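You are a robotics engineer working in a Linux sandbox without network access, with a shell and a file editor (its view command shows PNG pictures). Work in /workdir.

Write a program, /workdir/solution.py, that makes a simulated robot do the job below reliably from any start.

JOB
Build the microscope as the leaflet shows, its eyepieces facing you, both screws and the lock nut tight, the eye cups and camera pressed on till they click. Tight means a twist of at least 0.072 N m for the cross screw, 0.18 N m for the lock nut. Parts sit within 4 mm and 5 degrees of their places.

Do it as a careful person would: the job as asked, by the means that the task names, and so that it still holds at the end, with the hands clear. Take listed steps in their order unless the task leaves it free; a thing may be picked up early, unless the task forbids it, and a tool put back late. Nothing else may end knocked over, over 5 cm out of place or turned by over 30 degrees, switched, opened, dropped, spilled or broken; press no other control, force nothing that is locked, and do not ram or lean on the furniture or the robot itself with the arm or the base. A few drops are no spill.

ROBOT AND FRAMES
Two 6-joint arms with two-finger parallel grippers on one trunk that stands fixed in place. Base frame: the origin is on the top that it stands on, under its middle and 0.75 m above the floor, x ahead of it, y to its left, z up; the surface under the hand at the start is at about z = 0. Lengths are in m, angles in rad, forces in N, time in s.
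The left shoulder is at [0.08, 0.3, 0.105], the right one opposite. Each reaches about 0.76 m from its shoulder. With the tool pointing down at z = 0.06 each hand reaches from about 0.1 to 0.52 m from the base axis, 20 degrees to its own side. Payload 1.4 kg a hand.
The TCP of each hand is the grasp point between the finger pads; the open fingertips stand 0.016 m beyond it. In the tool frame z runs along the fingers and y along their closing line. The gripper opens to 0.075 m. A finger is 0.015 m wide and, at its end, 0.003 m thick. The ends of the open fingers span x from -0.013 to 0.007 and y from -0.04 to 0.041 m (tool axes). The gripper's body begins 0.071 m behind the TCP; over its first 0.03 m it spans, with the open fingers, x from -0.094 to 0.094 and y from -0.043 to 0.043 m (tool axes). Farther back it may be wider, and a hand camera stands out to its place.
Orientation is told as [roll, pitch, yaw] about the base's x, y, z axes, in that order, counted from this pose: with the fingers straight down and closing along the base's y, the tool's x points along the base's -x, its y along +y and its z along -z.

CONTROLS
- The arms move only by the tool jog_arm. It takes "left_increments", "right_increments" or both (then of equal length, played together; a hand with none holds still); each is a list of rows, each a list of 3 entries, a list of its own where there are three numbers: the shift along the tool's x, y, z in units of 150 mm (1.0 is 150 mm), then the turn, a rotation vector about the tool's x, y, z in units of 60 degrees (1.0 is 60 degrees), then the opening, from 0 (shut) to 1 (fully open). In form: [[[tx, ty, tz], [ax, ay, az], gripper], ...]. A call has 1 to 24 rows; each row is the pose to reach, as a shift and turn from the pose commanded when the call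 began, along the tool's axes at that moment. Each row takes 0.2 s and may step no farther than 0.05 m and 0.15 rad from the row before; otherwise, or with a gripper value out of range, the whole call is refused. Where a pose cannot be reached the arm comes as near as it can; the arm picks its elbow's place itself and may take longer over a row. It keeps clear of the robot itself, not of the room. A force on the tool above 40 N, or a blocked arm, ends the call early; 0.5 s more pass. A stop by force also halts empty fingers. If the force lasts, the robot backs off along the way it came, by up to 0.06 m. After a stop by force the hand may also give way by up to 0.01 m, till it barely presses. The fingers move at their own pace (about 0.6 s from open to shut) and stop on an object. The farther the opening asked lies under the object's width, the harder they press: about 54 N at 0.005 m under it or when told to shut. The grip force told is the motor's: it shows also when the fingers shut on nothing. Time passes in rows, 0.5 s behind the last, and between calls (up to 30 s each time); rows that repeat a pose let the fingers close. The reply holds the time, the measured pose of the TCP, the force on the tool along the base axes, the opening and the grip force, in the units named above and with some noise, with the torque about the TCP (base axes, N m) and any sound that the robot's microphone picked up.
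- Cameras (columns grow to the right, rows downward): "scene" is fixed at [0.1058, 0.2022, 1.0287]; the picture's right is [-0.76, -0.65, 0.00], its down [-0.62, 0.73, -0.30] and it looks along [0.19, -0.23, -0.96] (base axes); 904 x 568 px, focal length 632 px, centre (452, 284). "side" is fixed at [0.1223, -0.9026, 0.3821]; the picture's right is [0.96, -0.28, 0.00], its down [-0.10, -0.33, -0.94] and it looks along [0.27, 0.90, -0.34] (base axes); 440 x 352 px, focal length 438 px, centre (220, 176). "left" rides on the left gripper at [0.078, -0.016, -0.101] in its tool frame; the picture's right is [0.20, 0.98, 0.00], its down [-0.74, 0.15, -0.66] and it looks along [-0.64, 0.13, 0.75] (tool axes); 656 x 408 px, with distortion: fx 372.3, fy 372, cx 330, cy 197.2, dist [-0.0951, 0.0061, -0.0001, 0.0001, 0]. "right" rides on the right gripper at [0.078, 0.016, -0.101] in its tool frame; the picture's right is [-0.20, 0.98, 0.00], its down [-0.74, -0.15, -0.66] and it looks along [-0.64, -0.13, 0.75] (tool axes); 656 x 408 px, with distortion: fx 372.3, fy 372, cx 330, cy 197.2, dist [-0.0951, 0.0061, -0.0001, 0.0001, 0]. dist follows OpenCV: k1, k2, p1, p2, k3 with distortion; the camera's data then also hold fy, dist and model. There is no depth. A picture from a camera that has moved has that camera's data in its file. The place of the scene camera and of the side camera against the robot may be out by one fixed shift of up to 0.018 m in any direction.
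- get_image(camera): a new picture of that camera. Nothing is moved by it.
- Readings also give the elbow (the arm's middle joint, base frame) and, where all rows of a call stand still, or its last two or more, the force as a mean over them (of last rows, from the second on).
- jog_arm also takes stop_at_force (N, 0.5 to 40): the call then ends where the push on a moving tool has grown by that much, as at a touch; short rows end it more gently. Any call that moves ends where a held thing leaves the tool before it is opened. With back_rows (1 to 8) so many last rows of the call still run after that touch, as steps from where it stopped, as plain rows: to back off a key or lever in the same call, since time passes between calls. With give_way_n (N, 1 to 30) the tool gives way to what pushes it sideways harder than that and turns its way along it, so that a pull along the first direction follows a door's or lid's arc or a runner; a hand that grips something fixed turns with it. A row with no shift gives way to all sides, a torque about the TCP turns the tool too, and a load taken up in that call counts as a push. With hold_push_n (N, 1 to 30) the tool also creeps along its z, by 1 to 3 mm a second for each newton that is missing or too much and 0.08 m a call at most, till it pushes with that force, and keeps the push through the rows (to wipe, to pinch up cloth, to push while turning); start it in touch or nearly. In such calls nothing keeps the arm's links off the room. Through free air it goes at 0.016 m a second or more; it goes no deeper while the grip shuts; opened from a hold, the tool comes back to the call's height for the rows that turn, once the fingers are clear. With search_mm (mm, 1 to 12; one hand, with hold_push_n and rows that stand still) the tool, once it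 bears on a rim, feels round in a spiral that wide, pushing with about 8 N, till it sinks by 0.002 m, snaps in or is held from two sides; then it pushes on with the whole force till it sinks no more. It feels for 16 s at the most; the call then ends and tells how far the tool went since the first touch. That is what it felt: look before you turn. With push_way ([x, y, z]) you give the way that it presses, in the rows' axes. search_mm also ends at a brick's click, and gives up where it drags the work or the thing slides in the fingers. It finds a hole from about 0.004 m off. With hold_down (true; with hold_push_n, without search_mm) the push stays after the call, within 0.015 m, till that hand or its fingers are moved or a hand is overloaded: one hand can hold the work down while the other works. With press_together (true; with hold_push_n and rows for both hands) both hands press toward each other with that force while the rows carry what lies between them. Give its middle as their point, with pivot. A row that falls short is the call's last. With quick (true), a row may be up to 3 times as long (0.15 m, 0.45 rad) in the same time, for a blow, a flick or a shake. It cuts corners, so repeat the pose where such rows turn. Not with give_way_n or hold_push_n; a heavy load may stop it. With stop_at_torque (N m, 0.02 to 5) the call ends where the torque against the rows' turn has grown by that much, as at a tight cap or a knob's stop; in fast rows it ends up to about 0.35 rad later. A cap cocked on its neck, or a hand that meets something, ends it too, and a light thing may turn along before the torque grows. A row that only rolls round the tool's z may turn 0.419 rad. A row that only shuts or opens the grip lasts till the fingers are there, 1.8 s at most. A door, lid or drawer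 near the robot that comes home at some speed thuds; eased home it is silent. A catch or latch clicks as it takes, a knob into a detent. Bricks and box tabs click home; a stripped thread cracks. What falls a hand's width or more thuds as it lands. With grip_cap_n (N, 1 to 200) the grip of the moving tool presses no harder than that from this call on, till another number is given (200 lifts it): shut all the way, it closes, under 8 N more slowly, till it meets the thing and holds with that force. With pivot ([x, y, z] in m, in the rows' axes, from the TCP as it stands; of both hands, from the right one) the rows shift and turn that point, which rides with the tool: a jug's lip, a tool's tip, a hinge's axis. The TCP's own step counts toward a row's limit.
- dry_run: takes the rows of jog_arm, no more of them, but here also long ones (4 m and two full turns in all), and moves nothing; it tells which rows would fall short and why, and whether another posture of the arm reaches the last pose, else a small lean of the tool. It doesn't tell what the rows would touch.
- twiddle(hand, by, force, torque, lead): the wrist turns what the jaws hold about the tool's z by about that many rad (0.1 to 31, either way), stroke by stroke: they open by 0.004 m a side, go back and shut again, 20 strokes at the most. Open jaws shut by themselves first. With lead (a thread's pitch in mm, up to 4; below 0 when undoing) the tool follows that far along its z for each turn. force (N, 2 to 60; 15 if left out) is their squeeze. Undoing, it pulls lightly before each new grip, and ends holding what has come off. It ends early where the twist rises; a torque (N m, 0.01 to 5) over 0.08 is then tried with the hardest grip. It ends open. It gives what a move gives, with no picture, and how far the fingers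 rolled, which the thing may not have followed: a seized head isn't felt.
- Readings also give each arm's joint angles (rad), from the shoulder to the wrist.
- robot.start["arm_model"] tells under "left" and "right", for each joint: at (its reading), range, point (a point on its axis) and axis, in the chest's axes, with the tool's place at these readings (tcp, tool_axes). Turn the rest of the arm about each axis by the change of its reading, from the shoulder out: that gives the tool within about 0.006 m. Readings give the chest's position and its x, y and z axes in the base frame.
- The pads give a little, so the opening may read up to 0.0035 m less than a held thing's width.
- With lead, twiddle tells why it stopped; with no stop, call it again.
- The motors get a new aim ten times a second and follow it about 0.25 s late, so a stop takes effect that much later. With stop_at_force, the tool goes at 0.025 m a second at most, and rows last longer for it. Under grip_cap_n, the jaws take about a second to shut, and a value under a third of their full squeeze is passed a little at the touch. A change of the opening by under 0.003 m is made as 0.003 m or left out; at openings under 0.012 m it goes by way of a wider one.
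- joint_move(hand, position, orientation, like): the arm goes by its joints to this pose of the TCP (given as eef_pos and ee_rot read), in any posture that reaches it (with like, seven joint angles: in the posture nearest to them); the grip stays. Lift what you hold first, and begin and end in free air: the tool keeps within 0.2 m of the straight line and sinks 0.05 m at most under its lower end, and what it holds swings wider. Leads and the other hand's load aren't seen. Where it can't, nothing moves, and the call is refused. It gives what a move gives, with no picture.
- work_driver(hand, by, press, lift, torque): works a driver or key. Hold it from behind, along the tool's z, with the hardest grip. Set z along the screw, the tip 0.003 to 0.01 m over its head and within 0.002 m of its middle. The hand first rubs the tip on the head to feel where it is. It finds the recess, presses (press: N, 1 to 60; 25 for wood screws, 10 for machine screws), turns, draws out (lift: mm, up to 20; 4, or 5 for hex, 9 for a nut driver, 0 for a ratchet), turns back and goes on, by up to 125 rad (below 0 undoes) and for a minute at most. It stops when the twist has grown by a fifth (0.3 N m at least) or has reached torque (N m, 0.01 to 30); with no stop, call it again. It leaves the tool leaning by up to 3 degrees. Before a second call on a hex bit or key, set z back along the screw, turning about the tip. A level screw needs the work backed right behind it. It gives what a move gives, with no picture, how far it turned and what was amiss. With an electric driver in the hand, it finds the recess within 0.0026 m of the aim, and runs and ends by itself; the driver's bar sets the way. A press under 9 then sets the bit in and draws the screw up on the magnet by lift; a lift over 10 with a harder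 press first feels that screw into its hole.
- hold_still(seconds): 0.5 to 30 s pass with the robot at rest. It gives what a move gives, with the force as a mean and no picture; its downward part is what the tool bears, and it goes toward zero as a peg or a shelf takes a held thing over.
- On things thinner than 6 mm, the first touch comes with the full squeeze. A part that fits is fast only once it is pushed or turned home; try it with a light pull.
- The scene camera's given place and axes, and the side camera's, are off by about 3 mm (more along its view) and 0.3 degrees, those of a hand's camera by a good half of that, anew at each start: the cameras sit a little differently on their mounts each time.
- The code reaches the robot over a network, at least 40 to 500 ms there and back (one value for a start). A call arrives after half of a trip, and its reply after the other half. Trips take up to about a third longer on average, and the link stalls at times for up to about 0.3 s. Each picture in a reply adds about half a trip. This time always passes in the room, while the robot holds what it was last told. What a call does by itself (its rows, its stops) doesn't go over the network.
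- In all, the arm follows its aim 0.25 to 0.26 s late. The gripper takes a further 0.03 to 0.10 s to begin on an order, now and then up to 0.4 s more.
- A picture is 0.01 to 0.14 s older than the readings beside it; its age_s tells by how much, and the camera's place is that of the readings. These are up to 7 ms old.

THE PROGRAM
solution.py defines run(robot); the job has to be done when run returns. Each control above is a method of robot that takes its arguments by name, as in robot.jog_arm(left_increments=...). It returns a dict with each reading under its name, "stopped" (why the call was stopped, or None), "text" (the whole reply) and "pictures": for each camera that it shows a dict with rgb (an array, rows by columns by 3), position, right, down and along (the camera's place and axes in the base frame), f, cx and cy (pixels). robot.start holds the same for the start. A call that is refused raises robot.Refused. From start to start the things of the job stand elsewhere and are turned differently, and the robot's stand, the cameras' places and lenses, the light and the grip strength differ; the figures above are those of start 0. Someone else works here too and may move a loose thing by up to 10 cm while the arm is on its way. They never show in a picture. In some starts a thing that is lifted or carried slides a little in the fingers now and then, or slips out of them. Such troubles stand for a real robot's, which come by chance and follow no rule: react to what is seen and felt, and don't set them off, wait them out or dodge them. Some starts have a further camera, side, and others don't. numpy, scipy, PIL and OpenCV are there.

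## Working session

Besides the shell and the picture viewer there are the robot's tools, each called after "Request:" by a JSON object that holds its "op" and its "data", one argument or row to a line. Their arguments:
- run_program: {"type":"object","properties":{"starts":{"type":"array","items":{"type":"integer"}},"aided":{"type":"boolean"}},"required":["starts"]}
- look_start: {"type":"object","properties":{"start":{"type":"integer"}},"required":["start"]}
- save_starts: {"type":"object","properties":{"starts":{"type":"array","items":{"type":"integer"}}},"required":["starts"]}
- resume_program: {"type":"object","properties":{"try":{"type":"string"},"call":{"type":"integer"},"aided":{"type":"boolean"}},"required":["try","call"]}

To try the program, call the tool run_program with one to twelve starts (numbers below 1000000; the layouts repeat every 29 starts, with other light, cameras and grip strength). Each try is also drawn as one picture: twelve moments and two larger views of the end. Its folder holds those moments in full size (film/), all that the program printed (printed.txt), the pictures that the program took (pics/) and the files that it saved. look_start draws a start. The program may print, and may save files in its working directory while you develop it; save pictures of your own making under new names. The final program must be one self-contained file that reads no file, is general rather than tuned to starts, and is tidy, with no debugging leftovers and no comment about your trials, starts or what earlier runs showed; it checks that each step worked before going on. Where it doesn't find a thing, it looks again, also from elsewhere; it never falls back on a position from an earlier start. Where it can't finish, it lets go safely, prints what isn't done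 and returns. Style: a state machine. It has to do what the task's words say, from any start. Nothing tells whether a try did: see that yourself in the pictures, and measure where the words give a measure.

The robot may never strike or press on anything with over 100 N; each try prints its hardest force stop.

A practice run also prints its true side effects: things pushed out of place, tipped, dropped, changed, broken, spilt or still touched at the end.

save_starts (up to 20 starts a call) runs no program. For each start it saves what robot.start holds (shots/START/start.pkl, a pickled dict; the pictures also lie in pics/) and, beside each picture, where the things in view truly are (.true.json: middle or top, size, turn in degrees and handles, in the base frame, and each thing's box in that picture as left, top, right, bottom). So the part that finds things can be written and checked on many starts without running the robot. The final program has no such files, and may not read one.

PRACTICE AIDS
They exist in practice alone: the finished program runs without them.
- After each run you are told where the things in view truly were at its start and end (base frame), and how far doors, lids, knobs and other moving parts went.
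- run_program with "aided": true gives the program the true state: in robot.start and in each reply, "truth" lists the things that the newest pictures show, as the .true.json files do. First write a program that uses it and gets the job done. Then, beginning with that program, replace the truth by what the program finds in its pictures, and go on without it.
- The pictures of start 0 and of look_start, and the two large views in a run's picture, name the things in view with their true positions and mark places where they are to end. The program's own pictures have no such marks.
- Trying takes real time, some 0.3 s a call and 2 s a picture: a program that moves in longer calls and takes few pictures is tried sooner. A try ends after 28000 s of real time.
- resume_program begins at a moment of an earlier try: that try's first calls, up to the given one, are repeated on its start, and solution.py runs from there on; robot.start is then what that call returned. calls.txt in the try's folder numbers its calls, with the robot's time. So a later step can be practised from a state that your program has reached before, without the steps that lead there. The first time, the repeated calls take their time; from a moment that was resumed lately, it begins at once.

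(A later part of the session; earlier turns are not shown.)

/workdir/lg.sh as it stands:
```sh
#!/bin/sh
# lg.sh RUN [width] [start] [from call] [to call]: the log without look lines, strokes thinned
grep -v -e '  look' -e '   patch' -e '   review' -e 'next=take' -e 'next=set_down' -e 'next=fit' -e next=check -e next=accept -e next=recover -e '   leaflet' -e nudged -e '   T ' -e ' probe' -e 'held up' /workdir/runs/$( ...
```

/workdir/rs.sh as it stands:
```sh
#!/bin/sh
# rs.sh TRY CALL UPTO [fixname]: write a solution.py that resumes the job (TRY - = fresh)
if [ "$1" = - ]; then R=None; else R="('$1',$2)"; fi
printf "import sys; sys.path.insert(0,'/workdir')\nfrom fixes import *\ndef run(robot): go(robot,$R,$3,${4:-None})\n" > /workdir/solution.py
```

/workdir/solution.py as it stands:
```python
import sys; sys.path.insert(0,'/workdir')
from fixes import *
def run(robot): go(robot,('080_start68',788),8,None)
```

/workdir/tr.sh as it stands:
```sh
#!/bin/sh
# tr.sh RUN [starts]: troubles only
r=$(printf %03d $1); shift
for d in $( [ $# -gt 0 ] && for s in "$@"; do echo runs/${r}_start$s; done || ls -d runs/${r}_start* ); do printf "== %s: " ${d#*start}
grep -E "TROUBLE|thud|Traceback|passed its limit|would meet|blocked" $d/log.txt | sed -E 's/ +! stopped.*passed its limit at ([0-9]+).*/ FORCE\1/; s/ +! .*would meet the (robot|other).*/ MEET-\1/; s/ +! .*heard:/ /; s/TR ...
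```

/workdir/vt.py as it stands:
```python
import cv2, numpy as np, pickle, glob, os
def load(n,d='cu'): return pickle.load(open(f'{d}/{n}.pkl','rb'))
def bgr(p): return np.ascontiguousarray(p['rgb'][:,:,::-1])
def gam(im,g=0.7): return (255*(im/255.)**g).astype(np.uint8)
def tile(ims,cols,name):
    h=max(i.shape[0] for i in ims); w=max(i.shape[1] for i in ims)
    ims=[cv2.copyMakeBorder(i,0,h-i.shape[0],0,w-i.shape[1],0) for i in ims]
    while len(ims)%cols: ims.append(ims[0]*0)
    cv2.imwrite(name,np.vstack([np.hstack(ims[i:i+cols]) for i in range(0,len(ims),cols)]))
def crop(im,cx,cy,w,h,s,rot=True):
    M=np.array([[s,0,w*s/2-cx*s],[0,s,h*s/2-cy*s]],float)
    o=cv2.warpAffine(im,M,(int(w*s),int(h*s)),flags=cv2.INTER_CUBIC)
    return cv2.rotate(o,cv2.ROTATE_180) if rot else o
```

Request:
{"op": "resume_program", "data": {
  "try": "080_start68",
  "call": 788,
  "aided": true
}}

```text
start 68: the program ran to its end; ended at 1467 s after 25 calls; force stops 0; side effects: none; picture: runs/081_start68/film.png
truly, at the start (base frame, m): microscope base middle [0.379, -0.302, 0.015], turned -102.0 degrees; stage disc middle [0.274, -0.125, 0.004], turned -115.0 degrees; stage clip middle [0.258, -0.022, 0.009], turned -4.0 degrees; stage clip middle [0.312, -0.009, 0.009], turned 49.0 degrees; upright column middle [0.492, -0.101, 0.089], turned 89.0 degrees; long spacer middle [0.461, 0.135, 0.035], turned -85.0 degrees; ring lamp middle [0.399, -0.079, 0.01], turned -177.0 degrees; short spacer middle [0.621, -0.029, 0.01], turned -143.0 degrees; focus arm middle [0.146, -0.076, 0.025], turned -171.0 degrees; zoom barrel middle [0.465, -0.477, 0.051], turned 140.0 degrees; binocular head middle [0.551, -0.605, 0.031], turned -117.0 degrees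; eyepiece middle [0.23, -0.322, 0.022], turned 8.0 degrees; eyepiece middle [0.388, -0.498, 0.022], turned 157.0 degrees; camera tube middle [0.137, -0.372, 0.021], turned -89.0 degrees; cross screw middle [0.187, -0.369, 0.004], turned -124.0 degrees; cross screw middle [0.335, -0.563, 0.004], turned -13.0 degrees
truly, at the end (base frame, m): microscope base middle [0.379, -0.302, 0.015], turned -102.0 degrees; stage disc middle [0.35, -0.296, 0.022], turned -143.0 degrees; stage clip middle [0.373, -0.267, 0.027], turned -129.0 degrees; stage clip middle [0.36, -0.333, 0.027], turned 107.0 degrees; upright column middle [0.438, -0.314, 0.107], turned 78.0 degrees; long spacer middle [0.438, -0.314, 0.061], turned -102.0 degrees; ring lamp middle [0.38, -0.302, 0.105], turned -102.0 degrees; short spacer middle [0.48, -0.198, 0.01], turned -119.0 degrees; focus arm middle [0.146, -0.076, 0.025], turned -171.0 degrees; zoom barrel middle [0.465, -0.477, 0.051], turned 140.0 degrees; binocular head middle [0.551, -0.605, 0.031], turned -117.0 degrees; eyepiece middle [0.23, -0.322, 0.022], turned 8.0 degrees; eyepiece middle [0.388, -0.498, 0.022], turned 157.0 degrees; camera tube middle [0.215, -0.219, 0.021], turned -73.0 degrees; cross screw middle [0.431, -0.345, 0.02], turned -166.0 degrees; lock nut middle [0.301, 0.062, 0.009], turned 28.0 degrees
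```

```bash
cd /workdir && ./lg.sh 81 150 | grep -v next= | head -30
```

```text
791 load ring lamp 0.8513 [0.6 -0.0 -0.7|0.2 -3.6 0.3]
797 hover [0.4 -0.1 89.9|0.5 0.0 0.0] [0.3 0.6 0.5|0.2 0.1 0.3] [1.7 -0.7 0.3]
799 seen [0.4 2.0 -0.5|1.7 -0.0 -0.3] [-4.7 0.8 9.7] 84.75
800 wiggled
801 seen [0.2 1.4 -9.0|0.5 0.1 -0.2] [1.3 -0.4 1.9] 84.75
803 slid [-0.2 -0.2 47.7|0.2 0.3 1.8] [3 0.7 3.6]
805 slid [-0.1 -0.5 18.5|-0.4 0.4 1.7] [-4.8 -0.6 0.2]
807 slid [-0.6 -0.3 8.5|-0.6 0.3 2.0] [-0.3 -0.4 1.2]
809 slid [-0.4 0.2 0.2|-0.4 0.0 2.1] [-6.9 0.5 2.7]
813 result 0.7745 278.3 [0.2 0.1 0.3|0.7 -0.1 1.0] [0.3 0.4 0.3|0.3 0.2 0.5]
```

```bash
cd /workdir && ./lg.sh 80 170 70 245 285 | grep -v next= | head -12; echo; ./lg.sh 80 170 73 112 150 | grep -v next= | head -12; echo; ./lg.sh 80 170 77 1325 1340 | grep -v next= | head; echo; ./lg.sh 80 170 79 255 300 | grep -v next= | head -14; echo;  ./lg.sh 80 170 65 1700 1760 | grep -v -e next= -e sought | head -14
```

```text
246 load column [0.7 0.0 -0.8|0.4 0.0 -0.2]
249 put column [0.1 0.2 -0.4|-0.1 0.3 0.2]
253 errand column column True r c0.7 l27 w20 h89^ z86 r c1.1 l27 w20 h-99^ z86 b0.4 [0.39 -0.404]
261 TROUBLE the hand does not come to the column
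261 errand column column True r c0.7 l45 w20 h90^ z85 r c1.1 l45 w20 h-99^ z85 b0.4 [0.39 -0.404]
265    ! right hand out of reach, approached as far as the arm can: row 1 (row 1: joint 4 at its end (1 is at the shoulder); short by 0.004 m and 0.035 rad)
274 grip column 0.0198 [0.1 0.4 0.3|0.1 -0.2 -0.3]
279 load column 0.8087 [-0.4 -0.1 -0.2|0.4 0.1 0.0]

116 result 0.7021 85.42 [0.2 -0.0 0.0|-0.3 0.0 0.3] [1.0 0.4 0.6|1.0 0.7 0.6]
116 errand staging eye cup ('eye cup', 'r c1.6 l10 w34 h110^ z25', 'r c0.4 l10 w34 h-160^ z25', array([ 0.23, -0.24]))
127 TROUBLE the hand does not come to the eye cup
127 errand staging eye cup ('eye cup', 'r c1.9 l20 w34 h105^ z27', 'r c0.7 l20 w34 h-165^ z27', array([ 0.23, -0.24]))
135    ! right hand out of reach, approached as far as the arm can: row 1 (row 1: the arm would meet the robot's body; short by 0.004 m and 0.0 rad)
136    ! stopped in row 1 (right hand): the held thing left the tool
136 grip eye cup 0.0312 [-0.3 -0.4 -2.7|0.2 0.0 0.1]
139 load eye cup [0.4 -0.1 2.8|0.1 -0.1 0.0]
140 put eye cup [0.5 0.7 0.0|0.1 0.1 -0.4]
144 errand column column False r c0.6 l57 w24 h1 z82 r c0.7 l57 w24 h-30 z82 [0.305 -0.24]

1332    ! right hand out of reach, approached as far as the arm can: row 1 (row 1: the arm would meet the robot's body; short by 0.003 m and 0.017 rad)
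1333 grip camera 0.0416 [-0.4 -3.5 0.3|0.6 0.1 -1.4]
1337 load camera 0.8472 [-0.3 0.0 2.0|2.6 2.9 3.5]

260 hover [4.2 -1.1 11.2|-0.3 -1.2 0.2] [0.4 0.2 0.4|0.1 0.1 0.1] [0.8 0.8 5.1]
262 seen [6.4 -1.4 8.3|0.1 -2.5 0.2] [-0.5 7.8 24.5] 1.35
263 wiggled
264 seen [7.0 -1.4 8.5|-0.0 -2.6 0.2] [0 8.8 23.1] 1.35
268   sought column 0.4417 0.7949 [3.6 2.3 -13.1|1.3 -5.6 0.5]
270 hover [9.1 0.4 -0.2|0.2 -4.8 0.5] [0.1 0.1 0.3|0.1 0.1 0.1] [-3.9 0 7.9]
272 seen [9.1 0.4 -3.1|0.3 -4.9 0.5] [1.4 2 10.3] 1.35
273 wiggled
274 seen [9.1 0.4 -3.0|0.3 -4.8 0.5] [2 0.9 13.2] 1.35
278 TROUBLE the column has slid in the fingers
282 load column [-0.7 -0.0 9.5|0.1 6.5 -0.1]
284 put column [0.2 -0.2 0.2|0.3 -0.5 -0.4]
288 errand column column True r c0.7 l27 w20 h90^ z86 r c1.1 l27 w20 h-90^ z86 b0.4 [0.413 -0.392]
295 grip column 0.0196 [0.0 0.2 0.6|-0.1 -0.0 0.5]

1700 wiggled
1701 seen [-0.8 -0.4 -7.4|-0.1 0.4 -0.1] [-1.4 -0.1 -2.3] 7.25
1702    ! the right tool went since the first touch: [-0.0005, -0.0001, -0.0003]
1703 seen [0.7 0.4 -11.0|-0.5 -2.3 -0.7] [-2.5 -2.6 10.8] 7.25
1707 TROUBLE the camera tube does not go in
1710 load camera tube [0.0 0.0 -0.1|-0.0 -0.1 -0.0]
1712 put camera tube [0.0 0.5 1.0|-0.0 0.7 0.1]
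1716 errand camera tube camera tube True r c0.5 l33 w30 h-30 z27 r c1.5 l33 w30 h-14 z27 b0.9 [0.354 -0.301]
1719 TROUBLE the camera tube is not in its place
1721 errand camera tube camera tube True r c0.5 l33 w30 h-30 z27 r c1.5 l33 w30 h-14 z27 b0.9 [0.354 -0.301]
1723    rests camera tube 1.597 1.597 [3.46e-06 6.1e-06 1] [3.46e-06 6.1e-06 1]
1735 grip camera tube 0.0285 [0.5 0.3 0.2|-0.0 -0.0 0.1]
1739 load camera tube 0.7961 [-0.6 0.1 -0.3|0.1 0.0 -0.1]
1753 hover [-0.2 -0.0 12.2|0.3 0.1 -0.0] [0.3 0.2 0.2|0.2 0.3 0.5] [-0.5 1.9 -0.1]
```

```bash
cd /workdir && awk '$1>=236 && $1<=262' runs/080_start79/log.txt | cut -c1-150 | grep -v next= | head -30; python3 ov.py 80_79 252 260 262 268 -s 1.0 2>&1 | tail -4
```

```text
236    held up [1.89 3.55 -3.82]
238   look base:159/0.87 colum:153/0.49 disc:104/0.54 clip:80/0.85 clip:75/0.96 lamp:24/0.85 space:17/0.82
240    held up [2.12 3.27 -3.75]
241 hover [3.4 -1.7 10.7|-0.3 -1.3 0.2] [0.4 0.3 0.4|0.1 0.1 0.1] [-2.1 1.6 5.7]
242 probe [7.4 -2.2 5.5|0.0 -2.3 0.1] [0.7 7.7 22.3]
243   look base:168/0.92 colum:153/0.65 disc:102/0.54 clip:80/0.83 clip:76/0.95 lamp:20/0.92 space:14/0.78
243 seen [6.3 -1.3 8.2|0.1 -2.7 0.3] [0.7 7.7 22.3] 1.35
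244 wiggled
245   look base:170/0.89 colum:153/0.69 disc:101/0.59 clip:79/0.84 clip:76/0.95 lamp:18/0.93 space:13/0.91
245 seen [8.1 -1.3 8.4|-0.1 -2.7 0.3] [-0.5 6.6 18.6] 1.35
247   look base:166/0.91 colum:147/0.72 disc:103/0.57 clip:79/0.82 clip:75/0.94 lamp:25/0.87 space:14/0.84
249   look base:162/0.89 colum:146/0.69 disc:102/0.52 clip:79/0.84 clip:75/0.95 lamp:23/0.91 space:15/0.97
251    held up [1.61 4.86 -4.26]
253   look base:163/0.87 colum:145/0.48 disc:103/0.55 clip:75/0.95 clip:70/0.80 lamp:23/0.87 space:15/0.88
255    held up [1.48 4.4 -4]
257   look base:160/0.88 colum:144/0.46 disc:104/0.55 clip:75/0.95 clip:66/0.79 lamp:24/0.90 space:15/0.80
259    held up [1.05 3.41 -3.82]
260 hover [4.2 -1.1 11.2|-0.3 -1.2 0.2] [0.4 0.2 0.4|0.1 0.1 0.1] [0.8 0.8 5.1]
261 probe [8.5 -2.2 5.2|0.1 -2.5 -0.1] [-0.5 7.8 24.5]
262   look base:166/0.95 colum:147/0.70 disc:106/0.53 clip:76/0.95 clip:63/0.78 lamp:21/0.88 space:13/0.83
262 seen [6.4 -1.4 8.3|0.1 -2.5 0.2] [-0.5 7.8 24.5] 1.35
260 base:160/0.88 colum:144/0.65 disc:104/0.55 clip:75/0.95 clip:66/0.79 lamp:24/0.90 space:15/0.80
262 base:166/0.95 colum:147/0.70 disc:106/0.53 clip:76/0.95 clip:63/0.78 lamp:21/0.88 space:13/0.83
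  nudged column 0.4417 0.6547 [1.5 0.4 -0.1|0.3 -1.1 0.0]
268 base:159/0.92 colum:145/0.65 disc:107/0.53 clip:75/0.95 clip:62/0.76 lamp:22/0.89 space:15/0.87
```

View /workdir/v/a.png

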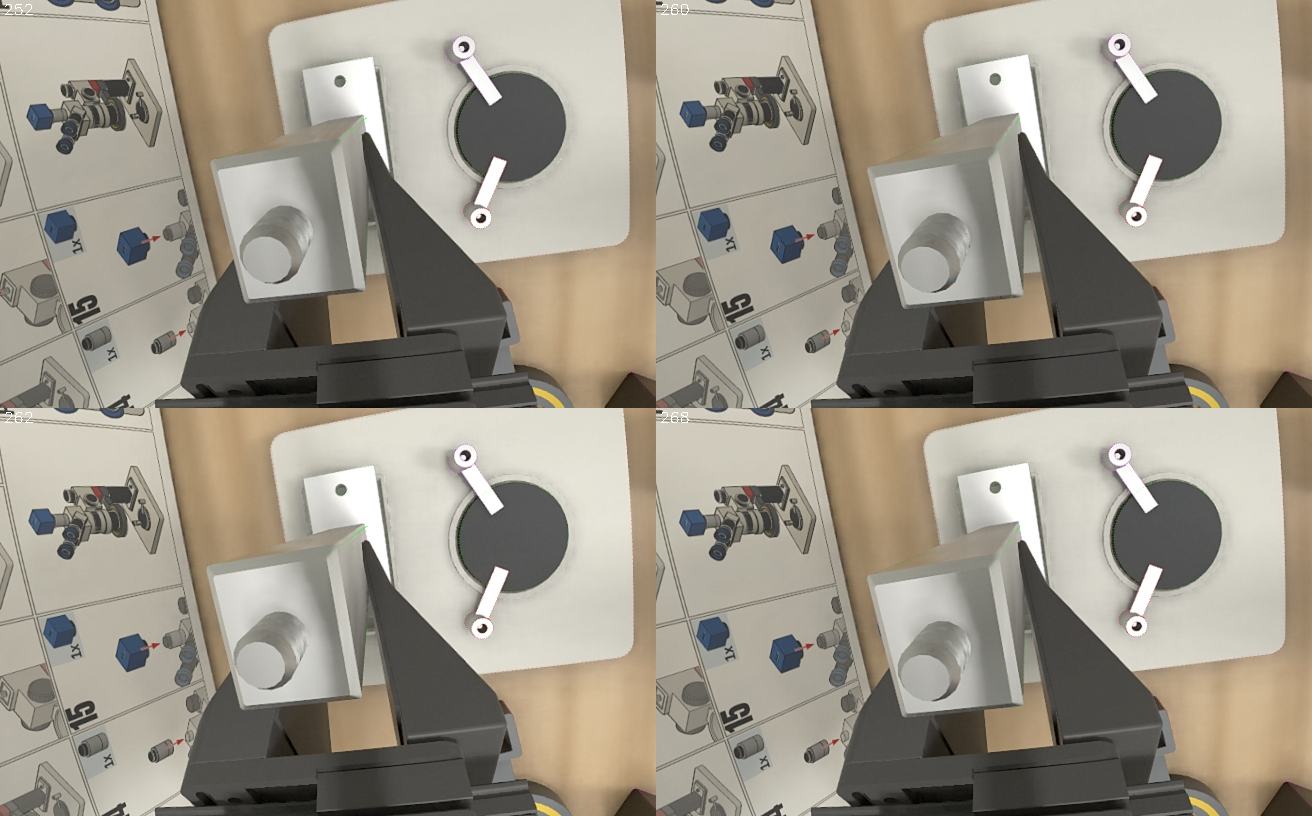

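```bash
cd /workdir && ./rs.sh - 0 99 && df -h /workdir | tail -1 && du -sh runs | tail -1
```

```text
/dev/vda        252G   41G   41G  50% /
39G	runs
```

Request:
{"op": "run_program", "data": {
  "starts": [1015,1017,1020,1021,1023,1024,1026,1028,1029,1032,1033,1035],
  "aided": true
}}

```text
start 1015: the program ran to its end; ended at 2669 s after 1572 calls; force stops 3, the hardest at 45 N; side effects: none; picture: runs/082_start1015/film.png
truly, at the start (base frame, m): microscope base middle [0.333, -0.063, 0.015], turned -89.0 degrees; stage disc middle [0.175, 0.202, 0.004], turned 153.0 degrees; stage clip middle [0.501, -0.084, 0.009], turned -89.0 degrees; stage clip middle [0.136, 0.104, 0.009], turned 96.0 degrees; upright column middle [0.575, 0.214, 0.089], turned 10.0 degrees; long spacer middle [0.452, 0.286, 0.035], turned -13.0 degrees; ring lamp middle [0.392, 0.11, 0.01], turned 180.0 degrees; short spacer middle [0.544, 0.324, 0.01], turned -137.0 degrees; focus arm middle [0.324, 0.249, 0.025], turned -104.0 degrees; zoom barrel middle [0.485, -0.23, 0.051], turned -99.0 degrees; binocular head middle [0.423, -0.344, 0.031], turned 11.0 degrees; eyepiece middle [0.55, -0.415, 0.022], turned -94.0 degrees; eyepiece middle [0.31, -0.38, 0.022], turned 139.0 degrees; camera tube middle [0.364, -0.206, 0.021], turned -98.0 degrees; cross screw middle [0.206, -0.11, 0.004], turned 32.0 degrees; cross screw middle [0.258, -0.312, 0.004], turned -133.0 degrees
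truly, at the end (base frame, m): microscope base middle [0.333, -0.063, 0.015], turned -89.0 degrees; stage disc middle [0.303, -0.064, 0.022], turned 34.0 degrees; stage clip middle [0.321, -0.097, 0.027], turned 118.0 degrees; stage clip middle [0.32, -0.03, 0.027], turned -116.0 degrees; upright column middle [0.393, -0.062, 0.107], turned 91.0 degrees; long spacer middle [0.393, -0.062, 0.061], turned -89.0 degrees; ring lamp middle [0.333, -0.063, 0.106], turned -89.0 degrees; short spacer middle [0.393, -0.062, 0.126], turned 91.0 degrees; focus arm middle [0.34, -0.063, 0.161], turned -89.0 degrees; zoom barrel middle [0.303, -0.064, 0.159], turned -69.0 degrees; binocular head middle [0.293, -0.064, 0.231], turned -89.0 degrees; eyepiece middle [0.258, -0.095, 0.253], turned -23.0 degrees; eyepiece middle [0.258, -0.033, 0.253], turned -134.0 degrees; camera tube middle [0.318, -0.064, 0.258], turned -67.0 degrees; cross screw middle [0.392, -0.03, 0.02], turned 115.0 degrees; cross screw middle [0.394, -0.094, 0.02], turned 174.0 degrees
The microscope is built.

start 1017: the program ran to its end; ended at 2355 s after 1463 calls; force stops 0; side effects: none; picture: runs/082_start1017/film.png
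truly, at the start (base frame, m): microscope base middle [0.368, -0.154, 0.015], turned -90.0 degrees; stage disc middle [0.139, -0.192, 0.004], turned 52.0 degrees; stage clip middle [0.283, -0.38, 0.009], turned 93.0 degrees; stage clip middle [0.242, -0.088, 0.009], turned 93.0 degrees; upright column middle [0.488, 0.021, 0.089], turned -89.0 degrees; long spacer middle [0.51, 0.161, 0.035], turned -71.0 degrees; ring lamp middle [0.401, 0.033, 0.01], turned -178.0 degrees; short spacer middle [0.38, 0.152, 0.01], turned -95.0 degrees; focus arm middle [0.282, 0.158, 0.025], turned 14.0 degrees; zoom barrel middle [0.473, -0.301, 0.051], turned -84.0 degrees; binocular head middle [0.498, -0.427, 0.031], turned -102.0 degrees; eyepiece middle [0.341, -0.317, 0.022], turned 136.0 degrees; eyepiece middle [0.373, -0.395, 0.022], turned -120.0 degrees; camera tube middle [0.24, -0.398, 0.021], turned 77.0 degrees; cross screw middle [0.234, -0.167, 0.004], turned 56.0 degrees; cross screw middle [0.184, -0.072, 0.004], turned 97.0 degrees
truly, at the end (base frame, m): microscope base middle [0.368, -0.154, 0.015], turned -90.0 degrees; stage disc middle [0.337, -0.154, 0.022], turned 51.0 degrees; stage clip middle [0.355, -0.121, 0.027], turned -118.0 degrees; stage clip middle [0.355, -0.188, 0.027], turned 118.0 degrees; upright column middle [0.428, -0.155, 0.107], turned 90.0 degrees; long spacer middle [0.428, -0.155, 0.061], turned -90.0 degrees; ring lamp middle [0.368, -0.155, 0.106], turned -90.0 degrees; short spacer middle [0.428, -0.155, 0.126], turned -90.0 degrees; focus arm middle [0.375, -0.155, 0.161], turned -90.0 degrees; zoom barrel middle [0.338, -0.154, 0.159], turned -49.0 degrees; binocular head middle [0.328, -0.154, 0.231], turned -91.0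 degrees; eyepiece middle [0.293, -0.184, 0.253], turned 78.0 degrees; eyepiece middle [0.294, -0.123, 0.253], turned -58.0 degrees; camera tube middle [0.353, -0.155, 0.258], turned 133.0 degrees; cross screw middle [0.428, -0.123, 0.02], turned 56.0 degrees; lock nut middle [0.428, -0.155, 0.194], turned 121.0 degrees
The microscope is built.

start 1020: the program ran to its end; ended at 2314 s after 1511 calls; force stops 0; side effects: none; picture: runs/082_start1020/film.png
truly, at the start (base frame, m): microscope base middle [0.399, -0.387, 0.015], turned -99.0 degrees; stage disc middle [0.128, -0.097, 0.004], turned 169.0 degrees; stage clip middle [0.144, -0.347, 0.009], turned -34.0 degrees; stage clip middle [0.134, -0.258, 0.009], turned 33.0 degrees; upright column middle [0.485, -0.096, 0.089], turned -107.0 degrees; long spacer middle [0.598, 0.021, 0.035], turned -110.0 degrees; ring lamp middle [0.392, -0.19, 0.01], turned 180.0 degrees; short spacer middle [0.567, -0.116, 0.01], turned -110.0 degrees; focus arm middle [0.297, -0.099, 0.025], turned 178.0 degrees; zoom barrel middle [0.238, -0.331, 0.051], turned -64.0 degrees; binocular head middle [0.536, -0.677, 0.031], turned -113.0 degrees; eyepiece middle [0.25, -0.254, 0.022], turned -78.0 degrees; eyepiece middle [0.293, -0.549, 0.022], turned 89.0 degrees; camera tube middle [0.248, -0.604, 0.021], turned 75.0 degrees; cross screw middle [0.482, -0.579, 0.004], turned 90.0 degrees; cross screw middle [0.29, -0.509, 0.004], turned 4.0 degrees
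truly, at the end (base frame, m): microscope base middle [0.399, -0.387, 0.015], turned -99.0 degrees; stage disc middle [0.37, -0.382, 0.022], turned 71.0 degrees; stage clip middle [0.382, -0.418, 0.027], turned 109.0 degrees; stage clip middle [0.392, -0.352, 0.027], turned -126.0 degrees; upright column middle [0.459, -0.397, 0.107], turned -99.0 degrees; long spacer middle [0.459, -0.396, 0.061], turned -99.0 degrees; ring lamp middle [0.4, -0.388, 0.106], turned -99.0 degrees; short spacer middle [0.459, -0.397, 0.126], turned -99.0 degrees; focus arm middle [0.407, -0.389, 0.161], turned -99.0 degrees; zoom barrel middle [0.37, -0.383, 0.159], turned 47.0 degrees; binocular head middle [0.36, -0.382, 0.231], turned -98.0 degrees; eyepiece middle [0.33, -0.346, 0.253], turned -100.0 degrees; eyepiece middle [0.322, -0.408, 0.253], turned 103.0 degrees; camera tube middle [0.385, -0.385, 0.258], turned 112.0 degrees; lock nut middle [0.459, -0.397, 0.194], turned -15.0 degrees; eye cup middle [0.306, -0.406, 0.268], turned -66.0 degrees
The microscope is built.

start 1021: the program ran to its end; ended at 2599 s after 1399 calls; force stops 0; side effects: none; picture: runs/082_start1021/film.png
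truly, at the start (base frame, m): microscope base middle [0.379, -0.07, 0.015], turned -86.0 degrees; stage disc middle [0.221, 0.035, 0.004], turned -7.0 degrees; stage clip middle [0.19, -0.134, 0.009], turned 15.0 degrees; stage clip middle [0.275, -0.287, 0.009], turned -27.0 degrees; upright column middle [0.476, 0.104, 0.089], turned -91.0 degrees; long spacer middle [0.605, 0.171, 0.035], turned 175.0 degrees; ring lamp middle [0.392, 0.11, 0.01], turned 180.0 degrees; short spacer middle [0.464, 0.326, 0.01], turned 93.0 degrees; focus arm middle [0.286, 0.23, 0.025], turned -170.0 degrees; zoom barrel middle [0.48, -0.221, 0.051], turned -94.0 degrees; binocular head middle [0.466, -0.345, 0.031], turned -90.0 degrees; eyepiece middle [0.353, -0.348, 0.022], turned -5.0 degrees; eyepiece middle [0.218, -0.079, 0.022], turned 99.0 degrees; camera tube middle [0.57, -0.381, 0.021], turned 155.0 degrees; cross screw middle [0.357, -0.203, 0.004], turned 30.0 degrees; cross screw middle [0.362, -0.255, 0.004], turned -76.0 degrees
truly, at the end (base frame, m): microscope base middle [0.38, -0.069, 0.015], turned -87.0 degrees; stage disc middle [0.35, -0.07, 0.022], turned -29.0 degrees; stage clip middle [0.365, -0.036, 0.027], turned -114.0 degrees; stage clip middle [0.369, -0.103, 0.027], turned 121.0 degrees; upright column middle [0.44, -0.066, 0.107], turned -87.0 degrees; long spacer middle [0.44, -0.066, 0.061], turned 93.0 degrees; ring lamp middle [0.38, -0.069, 0.106], turned -87.0 degrees; short spacer middle [0.44, -0.065, 0.126], turned 93.0 degrees; focus arm middle [0.387, -0.069, 0.161], turned -87.0 degrees; zoom barrel middle [0.35, -0.071, 0.159], turned -76.0 degrees; binocular head middle [0.34, -0.071, 0.231], turned -87.0 degrees; eyepiece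 middle [0.304, -0.042, 0.253], turned 56.0 degrees; eyepiece middle [0.307, -0.104, 0.253], turned -58.0 degrees; camera tube middle [0.365, -0.069, 0.258], turned -172.0 degrees; cross screw middle [0.438, -0.033, 0.02], turned 115.0 degrees; cross screw middle [0.441, -0.097, 0.02], turned -178.0 degrees
The microscope is built.

start 1023: the program ran to its end; ended at 2572 s after 1587 calls; force stops 1, the hardest at 40 N; side effects: none; picture: runs/082_start1023/film.png
truly, at the start (base frame, m): microscope base middle [0.348, -0.067, 0.015], turned -90.0 degrees; stage disc middle [0.148, 0.076, 0.004], turned -178.0 degrees; stage clip middle [0.211, -0.023, 0.009], turned -64.0 degrees; stage clip middle [0.269, 0.065, 0.009], turned -94.0 degrees; upright column middle [0.485, 0.076, 0.089], turned -85.0 degrees; long spacer middle [0.451, 0.273, 0.035], turned 26.0 degrees; ring lamp middle [0.392, 0.11, 0.01], turned 180.0 degrees; short spacer middle [0.482, 0.216, 0.01], turned -178.0 degrees; focus arm middle [0.307, 0.188, 0.025], turned 180.0 degrees; zoom barrel middle [0.439, -0.245, 0.051], turned -95.0 degrees; binocular head middle [0.467, -0.352, 0.031], turned -90.0 degrees; eyepiece middle [0.631, -0.353, 0.022], turned -108.0 degrees; eyepiece middle [0.283, -0.276, 0.022], turned -53.0 degrees; camera tube middle [0.165, -0.354, 0.021], turned -74.0 degrees; cross screw middle [0.146, 0.01, 0.004], turned -8.0 degrees; cross screw middle [0.138, -0.141, 0.004], turned -71.0 degrees
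truly, at the end (base frame, m): microscope base middle [0.349, -0.066, 0.015], turned -90.0 degrees; stage disc middle [0.319, -0.066, 0.022], turned 152.0 degrees; stage clip middle [0.337, -0.033, 0.027], turned -117.0 degrees; stage clip middle [0.337, -0.1, 0.027], turned 117.0 degrees; upright column middle [0.41, -0.066, 0.107], turned -90.0 degrees; long spacer middle [0.409, -0.066, 0.061], turned -90.0 degrees; ring lamp middle [0.35, -0.067, 0.106], turned -90.0 degrees; short spacer middle [0.41, -0.067, 0.126], turned -90.0 degrees; focus arm middle [0.357, -0.067, 0.161], turned -90.0 degrees; zoom barrel middle [0.32, -0.067, 0.159], turned -65.0 degrees; binocular head middle [0.31, -0.067, 0.231], turned -89.0 degrees; eyepiece middle [0.276, -0.099, 0.253], turned -81.0 degrees; eyepiece middle [0.274, -0.037, 0.253], turned 13.0 degrees; camera tube middle [0.335, -0.067, 0.258], turned 33.0 degrees; lock nut middle [0.409, -0.066, 0.194], turned 62.0 degrees; eye cup middle [0.259, -0.037, 0.268], turned 128.0 degrees
The microscope is built.

start 1024: the program ran to its end; ended at 2867 s after 1890 calls; force stops 0; side effects: none; picture: runs/082_start1024/film.png
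truly, at the start (base frame, m): microscope base middle [0.314, -0.09, 0.015], turned -92.0 degrees; stage disc middle [0.121, -0.059, 0.004], turned 124.0 degrees; stage clip middle [0.011, -0.2, 0.009], turned -94.0 degrees; stage clip middle [0.354, -0.218, 0.009], turned 117.0 degrees; upright column middle [0.544, 0.269, 0.089], turned 177.0 degrees; long spacer middle [0.475, 0.174, 0.035], turned 71.0 degrees; ring lamp middle [0.349, 0.152, 0.01], turned -166.0 degrees; short spacer middle [0.359, 0.277, 0.01], turned 104.0 degrees; focus arm middle [0.209, 0.214, 0.025], turned -163.0 degrees; zoom barrel middle [0.418, -0.255, 0.051], turned -95.0 degrees; binocular head middle [0.545, -0.384, 0.031], turned 171.0 degrees; eyepiece middle [0.157, -0.368, 0.022], turned 18.0 degrees; eyepiece middle [0.384, -0.322, 0.022], turned -122.0 degrees; camera tube middle [0.154, -0.155, 0.021], turned -28.0 degrees; cross screw middle [0.209, -0.349, 0.004], turned -177.0 degrees; cross screw middle [0.042, -0.104, 0.004], turned -72.0 degrees
truly, at the end (base frame, m): microscope base middle [0.316, -0.09, 0.015], turned -92.0 degrees; stage disc middle [0.286, -0.09, 0.022], turned 92.0 degrees; stage clip middle [0.302, -0.123, 0.027], turned 116.0 degrees; stage clip middle [0.304, -0.056, 0.027], turned -119.0 degrees; upright column middle [0.376, -0.092, 0.107], turned -92.0 degrees; long spacer middle [0.475, 0.174, 0.035], turned 71.0 degrees; ring lamp middle [0.349, 0.152, 0.01], turned -166.0 degrees; short spacer middle [0.359, 0.277, 0.01], turned 104.0 degrees; focus arm middle [0.209, 0.214, 0.025], turned -163.0 degrees; zoom barrel middle [0.418, -0.255, 0.051], turned -95.0 degrees; binocular head middle [0.545, -0.384, 0.031], turned 171.0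 degrees; eyepiece middle [0.157, -0.368, 0.022], turned 18.0 degrees; eyepiece middle [0.384, -0.322, 0.022], turned -122.0 degrees; camera tube middle [0.154, -0.155, 0.021], turned -28.0 degrees; cross screw middle [0.377, -0.06, 0.02], turned 46.0 degrees; cross screw middle [0.412, -0.188, 0.003], turned -90.0 degrees
Stopped because the right screw does not get tight.
Not done: the right screw, the long spacer, the ring lamp, the short spacer, the focus arm, the lock nut, the zoom barrel, the binocular head, the left eyepiece, the right eyepiece, the left eye cup, the right eye cup, the camera tube, the camera.

start 1026: the program ran to its end; ended at 2593 s after 1634 calls; force stops 0; side effects: none; picture: runs/082_start1026/film.png
truly, at the start (base frame, m): microscope base middle [0.366, -0.37, 0.015], turned -91.0 degrees; stage disc middle [0.192, -0.194, 0.004], turned 3.0 degrees; stage clip middle [0.415, -0.616, 0.009], turned -93.0 degrees; stage clip middle [0.274, -0.487, 0.009], turned -107.0 degrees; upright column middle [0.588, -0.064, 0.089], turned 53.0 degrees; long spacer middle [0.391, -0.068, 0.035], turned 8.0 degrees; ring lamp middle [0.438, -0.186, 0.01], turned -173.0 degrees; short spacer middle [0.493, -0.031, 0.01], turned -118.0 degrees; focus arm middle [0.29, -0.101, 0.025], turned -175.0 degrees; zoom barrel middle [0.392, -0.536, 0.051], turned 16.0 degrees; binocular head middle [0.55, -0.69, 0.031], turned -36.0 degrees; eyepiece middle [0.156, -0.639, 0.022], turned 72.0 degrees; eyepiece middle [0.372, -0.611, 0.022], turned -16.0 degrees; camera tube middle [0.298, -0.672, 0.021], turned 78.0 degrees; cross screw middle [0.295, -0.566, 0.004], turned 152.0 degrees; cross screw middle [0.496, -0.541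, 0.004], turned -27.0 degrees
truly, at the end (base frame, m): microscope base middle [0.367, -0.37, 0.015], turned -91.0 degrees; stage disc middle [0.336, -0.369, 0.022], turned -43.0 degrees; stage clip middle [0.354, -0.404, 0.027], turned 117.0 degrees; stage clip middle [0.355, -0.336, 0.027], turned -118.0 degrees; upright column middle [0.427, -0.371, 0.107], turned -90.0 degrees; long spacer middle [0.427, -0.371, 0.061], turned -90.0 degrees; ring lamp middle [0.367, -0.371, 0.106], turned -90.0 degrees; short spacer middle [0.427, -0.371, 0.126], turned -90.0 degrees; focus arm middle [0.374, -0.371, 0.161], turned -91.0 degrees; zoom barrel middle [0.337, -0.371, 0.159], turned 29.0 degrees; binocular head middle [0.327, -0.371, 0.231], turned -90.0 degrees; eyepiece middle [0.292, -0.34, 0.253], turned 123.0 degrees; eyepiece middle [0.293, -0.402, 0.253], turned -4.0 degrees; camera tube middle [0.352, -0.37, 0.258], turned 123.0 degrees; cross screw middle [0.427, -0.339, 0.02], turned 101.0 degrees; lock nut middle [0.427, -0.371, 0.194], turned 2.0 degrees
The microscope is built.

start 1028: the program ran to its end; ended at 2660 s after 1630 calls; force stops 0; side effects: none; picture: runs/082_start1028/film.png
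truly, at the start (base frame, m): microscope base middle [0.358, -0.201, 0.015], turned -93.0 degrees; stage disc middle [0.14, -0.161, 0.004], turned 52.0 degrees; stage clip middle [0.263, 0.142, 0.009], turned 92.0 degrees; stage clip middle [0.218, -0.386, 0.009], turned -160.0 degrees; upright column middle [0.48, -0.001, 0.089], turned -98.0 degrees; long spacer middle [0.325, 0.14, 0.035], turned -141.0 degrees; ring lamp middle [0.385, 0.008, 0.01], turned -176.0 degrees; short spacer middle [0.463, 0.157, 0.01], turned 118.0 degrees; focus arm middle [0.244, -0.042, 0.025], turned 110.0 degrees; zoom barrel middle [0.573, -0.48, 0.051], turned 155.0 degrees; binocular head middle [0.464, -0.44, 0.031], turned -95.0 degrees; eyepiece middle [0.331, -0.342, 0.022], turned 54.0 degrees; eyepiece middle [0.288, -0.456, 0.022], turned -165.0 degrees; camera tube middle [0.218, -0.194, 0.021], turned -62.0 degrees; cross screw middle [0.386, -0.329, 0.004], turned -11.0 degrees; cross screw middle [0.495, -0.168, 0.004], turned 84.0 degrees
truly, at the end (base frame, m): microscope base middle [0.36, -0.202, 0.015], turned -94.0 degrees; stage disc middle [0.331, -0.2, 0.022], turned 33.0 degrees; stage clip middle [0.35, -0.167, 0.027], turned -122.0 degrees; upright column middle [0.42, -0.206, 0.107], turned 86.0 degrees; long spacer middle [0.42, -0.206, 0.061], turned -94.0 degrees; ring lamp middle [0.361, -0.202, 0.106], turned -94.0 degrees; short spacer middle [0.42, -0.207, 0.126], turned 86.0 degrees; focus arm middle [0.368, -0.203, 0.161], turned -94.0 degrees; zoom barrel middle [0.331, -0.2, 0.159], turned 75.0 degrees; binocular head middle [0.321, -0.199, 0.231], turned -92.0 degrees; eyepiece middle [0.285, -0.229, 0.253], turned 82.0 degrees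; eyepiece middle [0.288, -0.167, 0.253], turned -91.0 degrees; camera tube middle [0.346, -0.2, 0.258], turned -4.0 degrees; cross screw middle [0.422, -0.174, 0.02], turned 121.0 degrees; lock nut middle [0.42, -0.206, 0.194], turned -149.0 degrees; eye cup middle [0.269, -0.228, 0.268], turned 66.0 degrees
The microscope is built.

start 1029: the program ran to its end; ended at 2676 s after 1615 calls; force stops 1, the hardest at 40 N; side effects: none; picture: runs/082_start1029/film.png
truly, at the start (base frame, m): microscope base middle [0.316, -0.081, 0.015], turned -89.0 degrees; stage disc middle [0.082, 0.15, 0.004], turned -56.0 degrees; stage clip middle [0.122, -0.151, 0.009], turned 87.0 degrees; stage clip middle [0.132, -0.353, 0.009], turned -29.0 degrees; upright column middle [0.431, 0.103, 0.089], turned 73.0 degrees; long spacer middle [0.416, 0.205, 0.035], turned 126.0 degrees; ring lamp middle [0.316, 0.102, 0.01], turned 180.0 degrees; short spacer middle [0.345, 0.257, 0.01], turned 152.0 degrees; focus arm middle [0.206, 0.202, 0.025], turned 14.0 degrees; zoom barrel middle [0.427, -0.225, 0.051], turned -107.0 degrees; binocular head middle [0.505, -0.373, 0.031], turned 28.0 degrees; eyepiece middle [0.182, -0.085, 0.022], turned 2.0 degrees; eyepiece middle [0.388, -0.345, 0.022], turned -117.0 degrees; camera tube middle [0.247, -0.315, 0.021], turned 122.0 degrees; cross screw middle [0.242, 0.03, 0.004], turned 166.0 degrees; cross screw middle [0.171, 0.033, 0.004], turned -92.0 degrees
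truly, at the end (base frame, m): microscope base middle [0.317, -0.081, 0.015], turned -89.0 degrees; stage disc middle [0.287, -0.081, 0.022], turned 6.0 degrees; stage clip middle [0.305, -0.048, 0.027], turned -116.0 degrees; stage clip middle [0.305, -0.115, 0.027], turned 119.0 degrees; upright column middle [0.378, -0.081, 0.107], turned 91.0 degrees; long spacer middle [0.378, -0.081, 0.061], turned 91.0 degrees; ring lamp middle [0.318, -0.082, 0.106], turned -89.0 degrees; short spacer middle [0.378, -0.081, 0.126], turned -89.0 degrees; focus arm middle [0.325, -0.082, 0.161], turned -89.0 degrees; zoom barrel middle [0.288, -0.082, 0.159], turned -78.0 degrees; binocular head middle [0.278, -0.082, 0.231], turned -90.0 degrees; eyepiece middle [0.243, -0.113, 0.253], turned 141.0 degrees; eyepiece middle [0.243, -0.051, 0.253], turned -62.0 degrees; camera tube middle [0.302, -0.082, 0.258], turned -117.0 degrees; cross screw middle [0.377, -0.048, 0.02], turned 51.0 degrees; lock nut middle [0.378, -0.081, 0.194], turned 136.0 degrees
The microscope is built.

start 1032: the program ran to its end; ended at 788 s after 440 calls; force stops 0; side effects: none; picture: runs/082_start1032/film.png
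truly, at the start (base frame, m): microscope base middle [0.362, -0.49, 0.015], turned -90.0 degrees; stage disc middle [0.196, -0.291, 0.004], turned 1.0 degrees; stage clip middle [0.2, -0.362, 0.009], turned -134.0 degrees; stage clip middle [0.222, -0.464, 0.009], turned -84.0 degrees; upright column middle [0.475, -0.218, 0.089], turned 0.0 degrees; long spacer middle [0.649, -0.213, 0.035], turned -177.0 degrees; ring lamp middle [0.394, -0.325, 0.01], turned -108.0 degrees; short spacer middle [0.517, -0.131, 0.01], turned -118.0 degrees; focus arm middle [0.359, -0.138, 0.025], turned -99.0 degrees; zoom barrel middle [0.478, -0.63, 0.051], turned -84.0 degrees; binocular head middle [0.466, -0.745, 0.031], turned -90.0 degrees; eyepiece middle [0.387, -0.645, 0.022], turned -65.0 degrees; eyepiece middle [0.086, -0.589, 0.022], turned -127.0 degrees; camera tube middle [0.157, -0.62, 0.021], turned -101.0 degrees; cross screw middle [0.296, -0.599, 0.004], turned 142.0 degrees; cross screw middle [0.497, -0.56, 0.004], turned -43.0 degrees
truly, at the end (base frame, m): microscope base middle [0.362, -0.49, 0.015], turned -90.0 degrees; stage disc middle [0.332, -0.49, 0.022], turned -14.0 degrees; stage clip middle [0.35, -0.523, 0.027], turned 117.0 degrees; stage clip middle [0.35, -0.456, 0.027], turned -118.0 degrees; upright column middle [0.475, -0.218, 0.089], turned 0.0 degrees; long spacer middle [0.649, -0.213, 0.035], turned -177.0 degrees; ring lamp middle [0.394, -0.325, 0.01], turned -108.0 degrees; short spacer middle [0.517, -0.131, 0.01], turned -118.0 degrees; focus arm middle [0.359, -0.138, 0.025], turned -99.0 degrees; zoom barrel middle [0.271, -0.777, 0.051], turned -98.0 degrees; binocular head middle [0.191, -0.722, 0.031], turned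 -84.0 degrees; eyepiece middle [0.387, -0.645, 0.022], turned -65.0 degrees; eyepiece middle [0.086, -0.589, 0.022], turned -127.0 degrees; camera tube middle [0.157, -0.62, 0.021], turned -101.0 degrees; lock nut middle [0.168, -0.219, 0.009], turned -15.0 degrees; eye cup middle [0.181, -0.503, 0.008], turned 179.0 degrees
Stopped because the eye cup has moved.
Not done: the column, the left screw, the right screw, the long spacer, the ring lamp, the short spacer, the focus arm, the lock nut, the zoom barrel, the binocular head, the left eyepiece, the right eyepiece, the left eye cup, the right eye cup, the camera tube, the camera.

start 1033: the program ran to its end; ended at 5408 s after 2483 calls; force stops 0; side effects: mi head on the floor; picture: runs/082_start1033/film.png
truly, at the start (base frame, m): microscope base middle [0.404, -0.386, 0.015], turned 0.0 degrees; stage disc middle [0.084, -0.133, 0.004], turned -143.0 degrees; stage clip middle [0.164, -0.38, 0.009], turned -149.0 degrees; stage clip middle [0.144, -0.311, 0.009], turned 146.0 degrees; upright column middle [0.476, -0.051, 0.089], turned 85.0 degrees; long spacer middle [0.568, -0.106, 0.035], turned 41.0 degrees; ring lamp middle [0.383, -0.164, 0.01], turned -178.0 degrees; short spacer middle [0.208, -0.298, 0.01], turned 53.0 degrees; focus arm middle [0.261, -0.094, 0.025], turned 174.0 degrees; zoom barrel middle [0.483, -0.567, 0.051], turned -104.0 degrees; binocular head middle [0.587, -0.69, 0.031], turned 59.0 degrees; eyepiece middle [0.34, -0.542, 0.022], turned 28.0 degrees; eyepiece middle [0.278, -0.565, 0.022], turned -134.0 degrees; camera tube middle [0.475, -0.64, 0.021], turned 98.0 degrees; cross screw middle [0.428, -0.631, 0.004], turned 32.0 degrees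; cross screw middle [0.149, -0.47, 0.004], turned 14.0 degrees
truly, at the end (base frame, m): microscope base middle [0.383, -0.386, 0.015], turned -85.0 degrees; stage disc middle [0.354, -0.388, 0.022], turned 25.0 degrees; stage clip middle [0.367, -0.353, 0.027], turned -113.0 degrees; stage clip middle [0.374, -0.42, 0.027], turned 123.0 degrees; upright column middle [0.443, -0.38, 0.107], turned -85.0 degrees; long spacer middle [0.443, -0.38, 0.061], turned 95.0 degrees; ring lamp middle [0.384, -0.385, 0.106], turned -85.0 degrees; short spacer middle [0.443, -0.38, 0.126], turned 95.0 degrees; focus arm middle [0.391, -0.385, 0.161], turned -85.0 degrees; zoom barrel middle [0.353, -0.388, 0.159], turned -85.0 degrees; binocular head middle [0.62, -1.211, -0.725], turned 161.0 degrees; eyepiece middle [0.34, -0.54, 0.022], turned 30.0 degrees; eyepiece middle [0.278, -0.565, 0.022], turned -134.0 degrees; camera tube middle [0.475, -0.64, 0.021], turned 98.0 degrees; lock nut middle [0.443, -0.38, 0.194], turned 59.0 degrees; eye cup middle [0.228, -0.224, 0.008], turned -21.0 degrees

start 1035: the program ran to its end; ended at 2312 s after 1442 calls; force stops 0; side effects: none; picture: runs/082_start1035/film.png
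truly, at the start (base frame, m): microscope base middle [0.362, -0.49, 0.015], turned -90.0 degrees; stage disc middle [0.224, -0.342, 0.004], turned 130.0 degrees; stage clip middle [0.497, -0.492, 0.009], turned -27.0 degrees; stage clip middle [0.095, -0.5, 0.009], turned 131.0 degrees; upright column middle [0.498, -0.187, 0.089], turned -34.0 degrees; long spacer middle [0.491, -0.297, 0.035], turned 136.0 degrees; ring lamp middle [0.392, -0.29, 0.01], turned 180.0 degrees; short spacer middle [0.363, -0.152, 0.01], turned -120.0 degrees; focus arm middle [0.184, -0.192, 0.025], turned -3.0 degrees; zoom barrel middle [0.334, -0.776, 0.051], turned 1.0 degrees; binocular head middle [0.507, -0.803, 0.031], turned 21.0 degrees; eyepiece middle [0.314, -0.333, 0.022], turned 70.0 degrees; eyepiece middle [0.072, -0.587, 0.022], turned 18.0 degrees; camera tube middle [0.136, -0.642, 0.021], turned -97.0 degrees; cross screw middle [0.246, -0.424, 0.004], turned -70.0 degrees; cross screw middle [0.455, -0.674, 0.004], turned -57.0 degrees
truly, at the end (base frame, m): microscope base middle [0.362, -0.49, 0.015], turned -90.0 degrees; stage disc middle [0.332, -0.49, 0.022], turned 130.0 degrees; stage clip middle [0.35, -0.457, 0.027], turned -118.0 degrees; upright column middle [0.422, -0.49, 0.107], turned -90.0 degrees; long spacer middle [0.422, -0.49, 0.061], turned 90.0 degrees; ring lamp middle [0.362, -0.49, 0.106], turned -90.0 degrees; short spacer middle [0.422, -0.49, 0.126], turned 90.0 degrees; focus arm middle [0.369, -0.49, 0.161], turned -90.0 degrees; zoom barrel middle [0.332, -0.49, 0.159], turned 30.0 degrees; binocular head middle [0.322, -0.49, 0.231], turned -90.0 degrees; eyepiece middle [0.288, -0.521, 0.253], turned 33.0 degrees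; eyepiece middle [0.287, -0.459, 0.253], turned 70.0 degrees; camera tube middle [0.347, -0.49, 0.258], turned -53.0 degrees; cross screw middle [0.422, -0.522, 0.02], turned -152.0 degrees; lock nut middle [0.422, -0.49, 0.194], turned -84.0 degrees; eye cup middle [0.272, -0.521, 0.268], turned 36.0 degrees
The microscope is built.
```

```bash
cd /workdir && ./tr.sh 82 | grep -v '^$' | cut -c1-420
```

```text
== 1015: 166 camera does not come down on the table | 206 eye cup LOST | 220 column does not go in | 223 FORCE44 | 225 column does not come down on the table | 228 FORCE45 | 230 column does not come down on the table | 253 column LOST | 684 FORCE40 | 685   missed False [1.68 1.53 -0.556] stopped in row 4 (right hand): the force on the tool passed its limit at 40 N (the readings are from after the stop); the commanded
== 1017: 558 long spacer has moved | 1381 camera has slid in the fingers | 
== 1020: 502 hand does not come to the screw | 710 right arm does not reach | 1235 eye cup LOST | 1418 camera is not home | 1436 right arm does not reach | 
== 1021: 715 stage clip has moved | 723 short spacer LOST | 
== 1023: 211 screw LOST | 384 FORCE40 | 385   missed False [0.897 0.304 -0.298] stopped in row 4 (left hand): the force on the tool passed its limit at 40 N (the readings are from after the stop); the commanded pose is now the measured one | 446 left screw does not get tight | 692 long spacer has moved | 
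== 1024: 116 MEET-robot | 118 hand does not come to the stage clip | 120 MEET-robot | 121 right arm was stopped on its way | 121 right arm finds no free path | 619 right screw does not get tight | 
== 1026: 1236 binocular head has moved | 
== 1028: 846 long spacer LOST | 
== 1029: 386 FORCE40 | 387   missed False [2.58 0.0329 -0.333] stopped in row 3 (left hand): the force on the tool passed its limit at 40 N (the readings are from after the stop); the commanded pose is now the measured one | 738 long spacer LOST | 1518 MEET-other | 1519 left arm was stopped on its way | 1520 MEET-other | 1521 left arm was stopped on its way | 1522 MEET-other | 1523 left arm was stopped on its way | 1
== 1032: 337 hand does not come to the eye cup | 345 eye cup has moved | 362 eye cup LOST | 371 eye cup has moved | 
== 1033: 435 eye cup LOST | 455 eye cup does not come down on the table | 1159  thud / stopped in row 12 (right hand): the held thing left the tool; the commanded pose is now the measured one | 1159 binocular head LOST | 1160  thud | 1584 no binocular head is found | 
== 1035: 1290 eye cup LOST | 
```

```bash
cd /workdir && ./lg.sh 82 170 1033 1105 1165 | grep -v -e next= | head -30; python3 ov.py 82_1033 1146 1150 1155 1158 1160 1162 -s 0.66 2>&1 | tail -6
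```

```text
1105   firm True 0.031 [-2.3 -1 -3.2] [-0.12 0 0.29] [0.2 -0.6 -0.0|-0.6 -0.0 -1.5]
1107 errand zoom barrel zoom barrel True r c0.3 l27 w58 h-30 z83 r c1.5 l27 w58 h-10 z83 b1.1 [0.349 -0.387]
1120 grip zoom barrel 0.0571 [0.1 0.3 0.5|-0.1 0.0 -0.4]
1123 load zoom barrel 0.8382 [-0.2 -0.1 -0.7|-0.1 -0.0 0.1]
1134 hover [-0.4 0.3 46.8|-0.0 -0.1 0.2] [0.4 0.3 0.3|0.1 0.2 0.5] [2 -0.3 -0.7]
1136 seen [2.1 -0.2 -9.0|-0.2 -0.3 0.2] [2.4 -1.9 -0.5] 41.25
1138 slid [0.4 -0.5 8.1|-0.1 0.1 0.1] [3.4 -0.3 -0.5]
1140 slid [0.7 -0.1 0.8|-0.0 -0.9 -0.1] [1.8 -0.7 3.5]
1144 result 0.7605 256.5 [-0.5 -1.4 0.4|-1.2 0.5 -0.0] [0.7 0.7 0.4|0.3 0.4 0.1]
1144 errand binocular head binocular head False r c0.5 l45 w56 h-31 z31 r c0.6 l45 w56 h-60 z31 [0.405 -0.181]
1157 grip binocular head 0.0557 [0.4 -0.1 -0.1|-0.1 -0.2 0.1]
1159    ! heard: thud / stopped in row 12 (right hand): the held thing left the tool
1159 TROUBLE the binocular head is not in its place
1160    ! heard: thud
1146 barre:256/0.76 head:160/0.80 arm:98/0.39 nut:61/0.85 tube:60/0.78 space:24/0.47 lamp:17/0.48
1150 head:415/0.74 tube:10/0.34
1155 head:143/0.83 tube:27/0.79
1158 head:143/0.83 tube:27/0.79
1160 head:143/0.83 tube:27/0.79
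1162 head:143/0.83 tube:27/0.79
```

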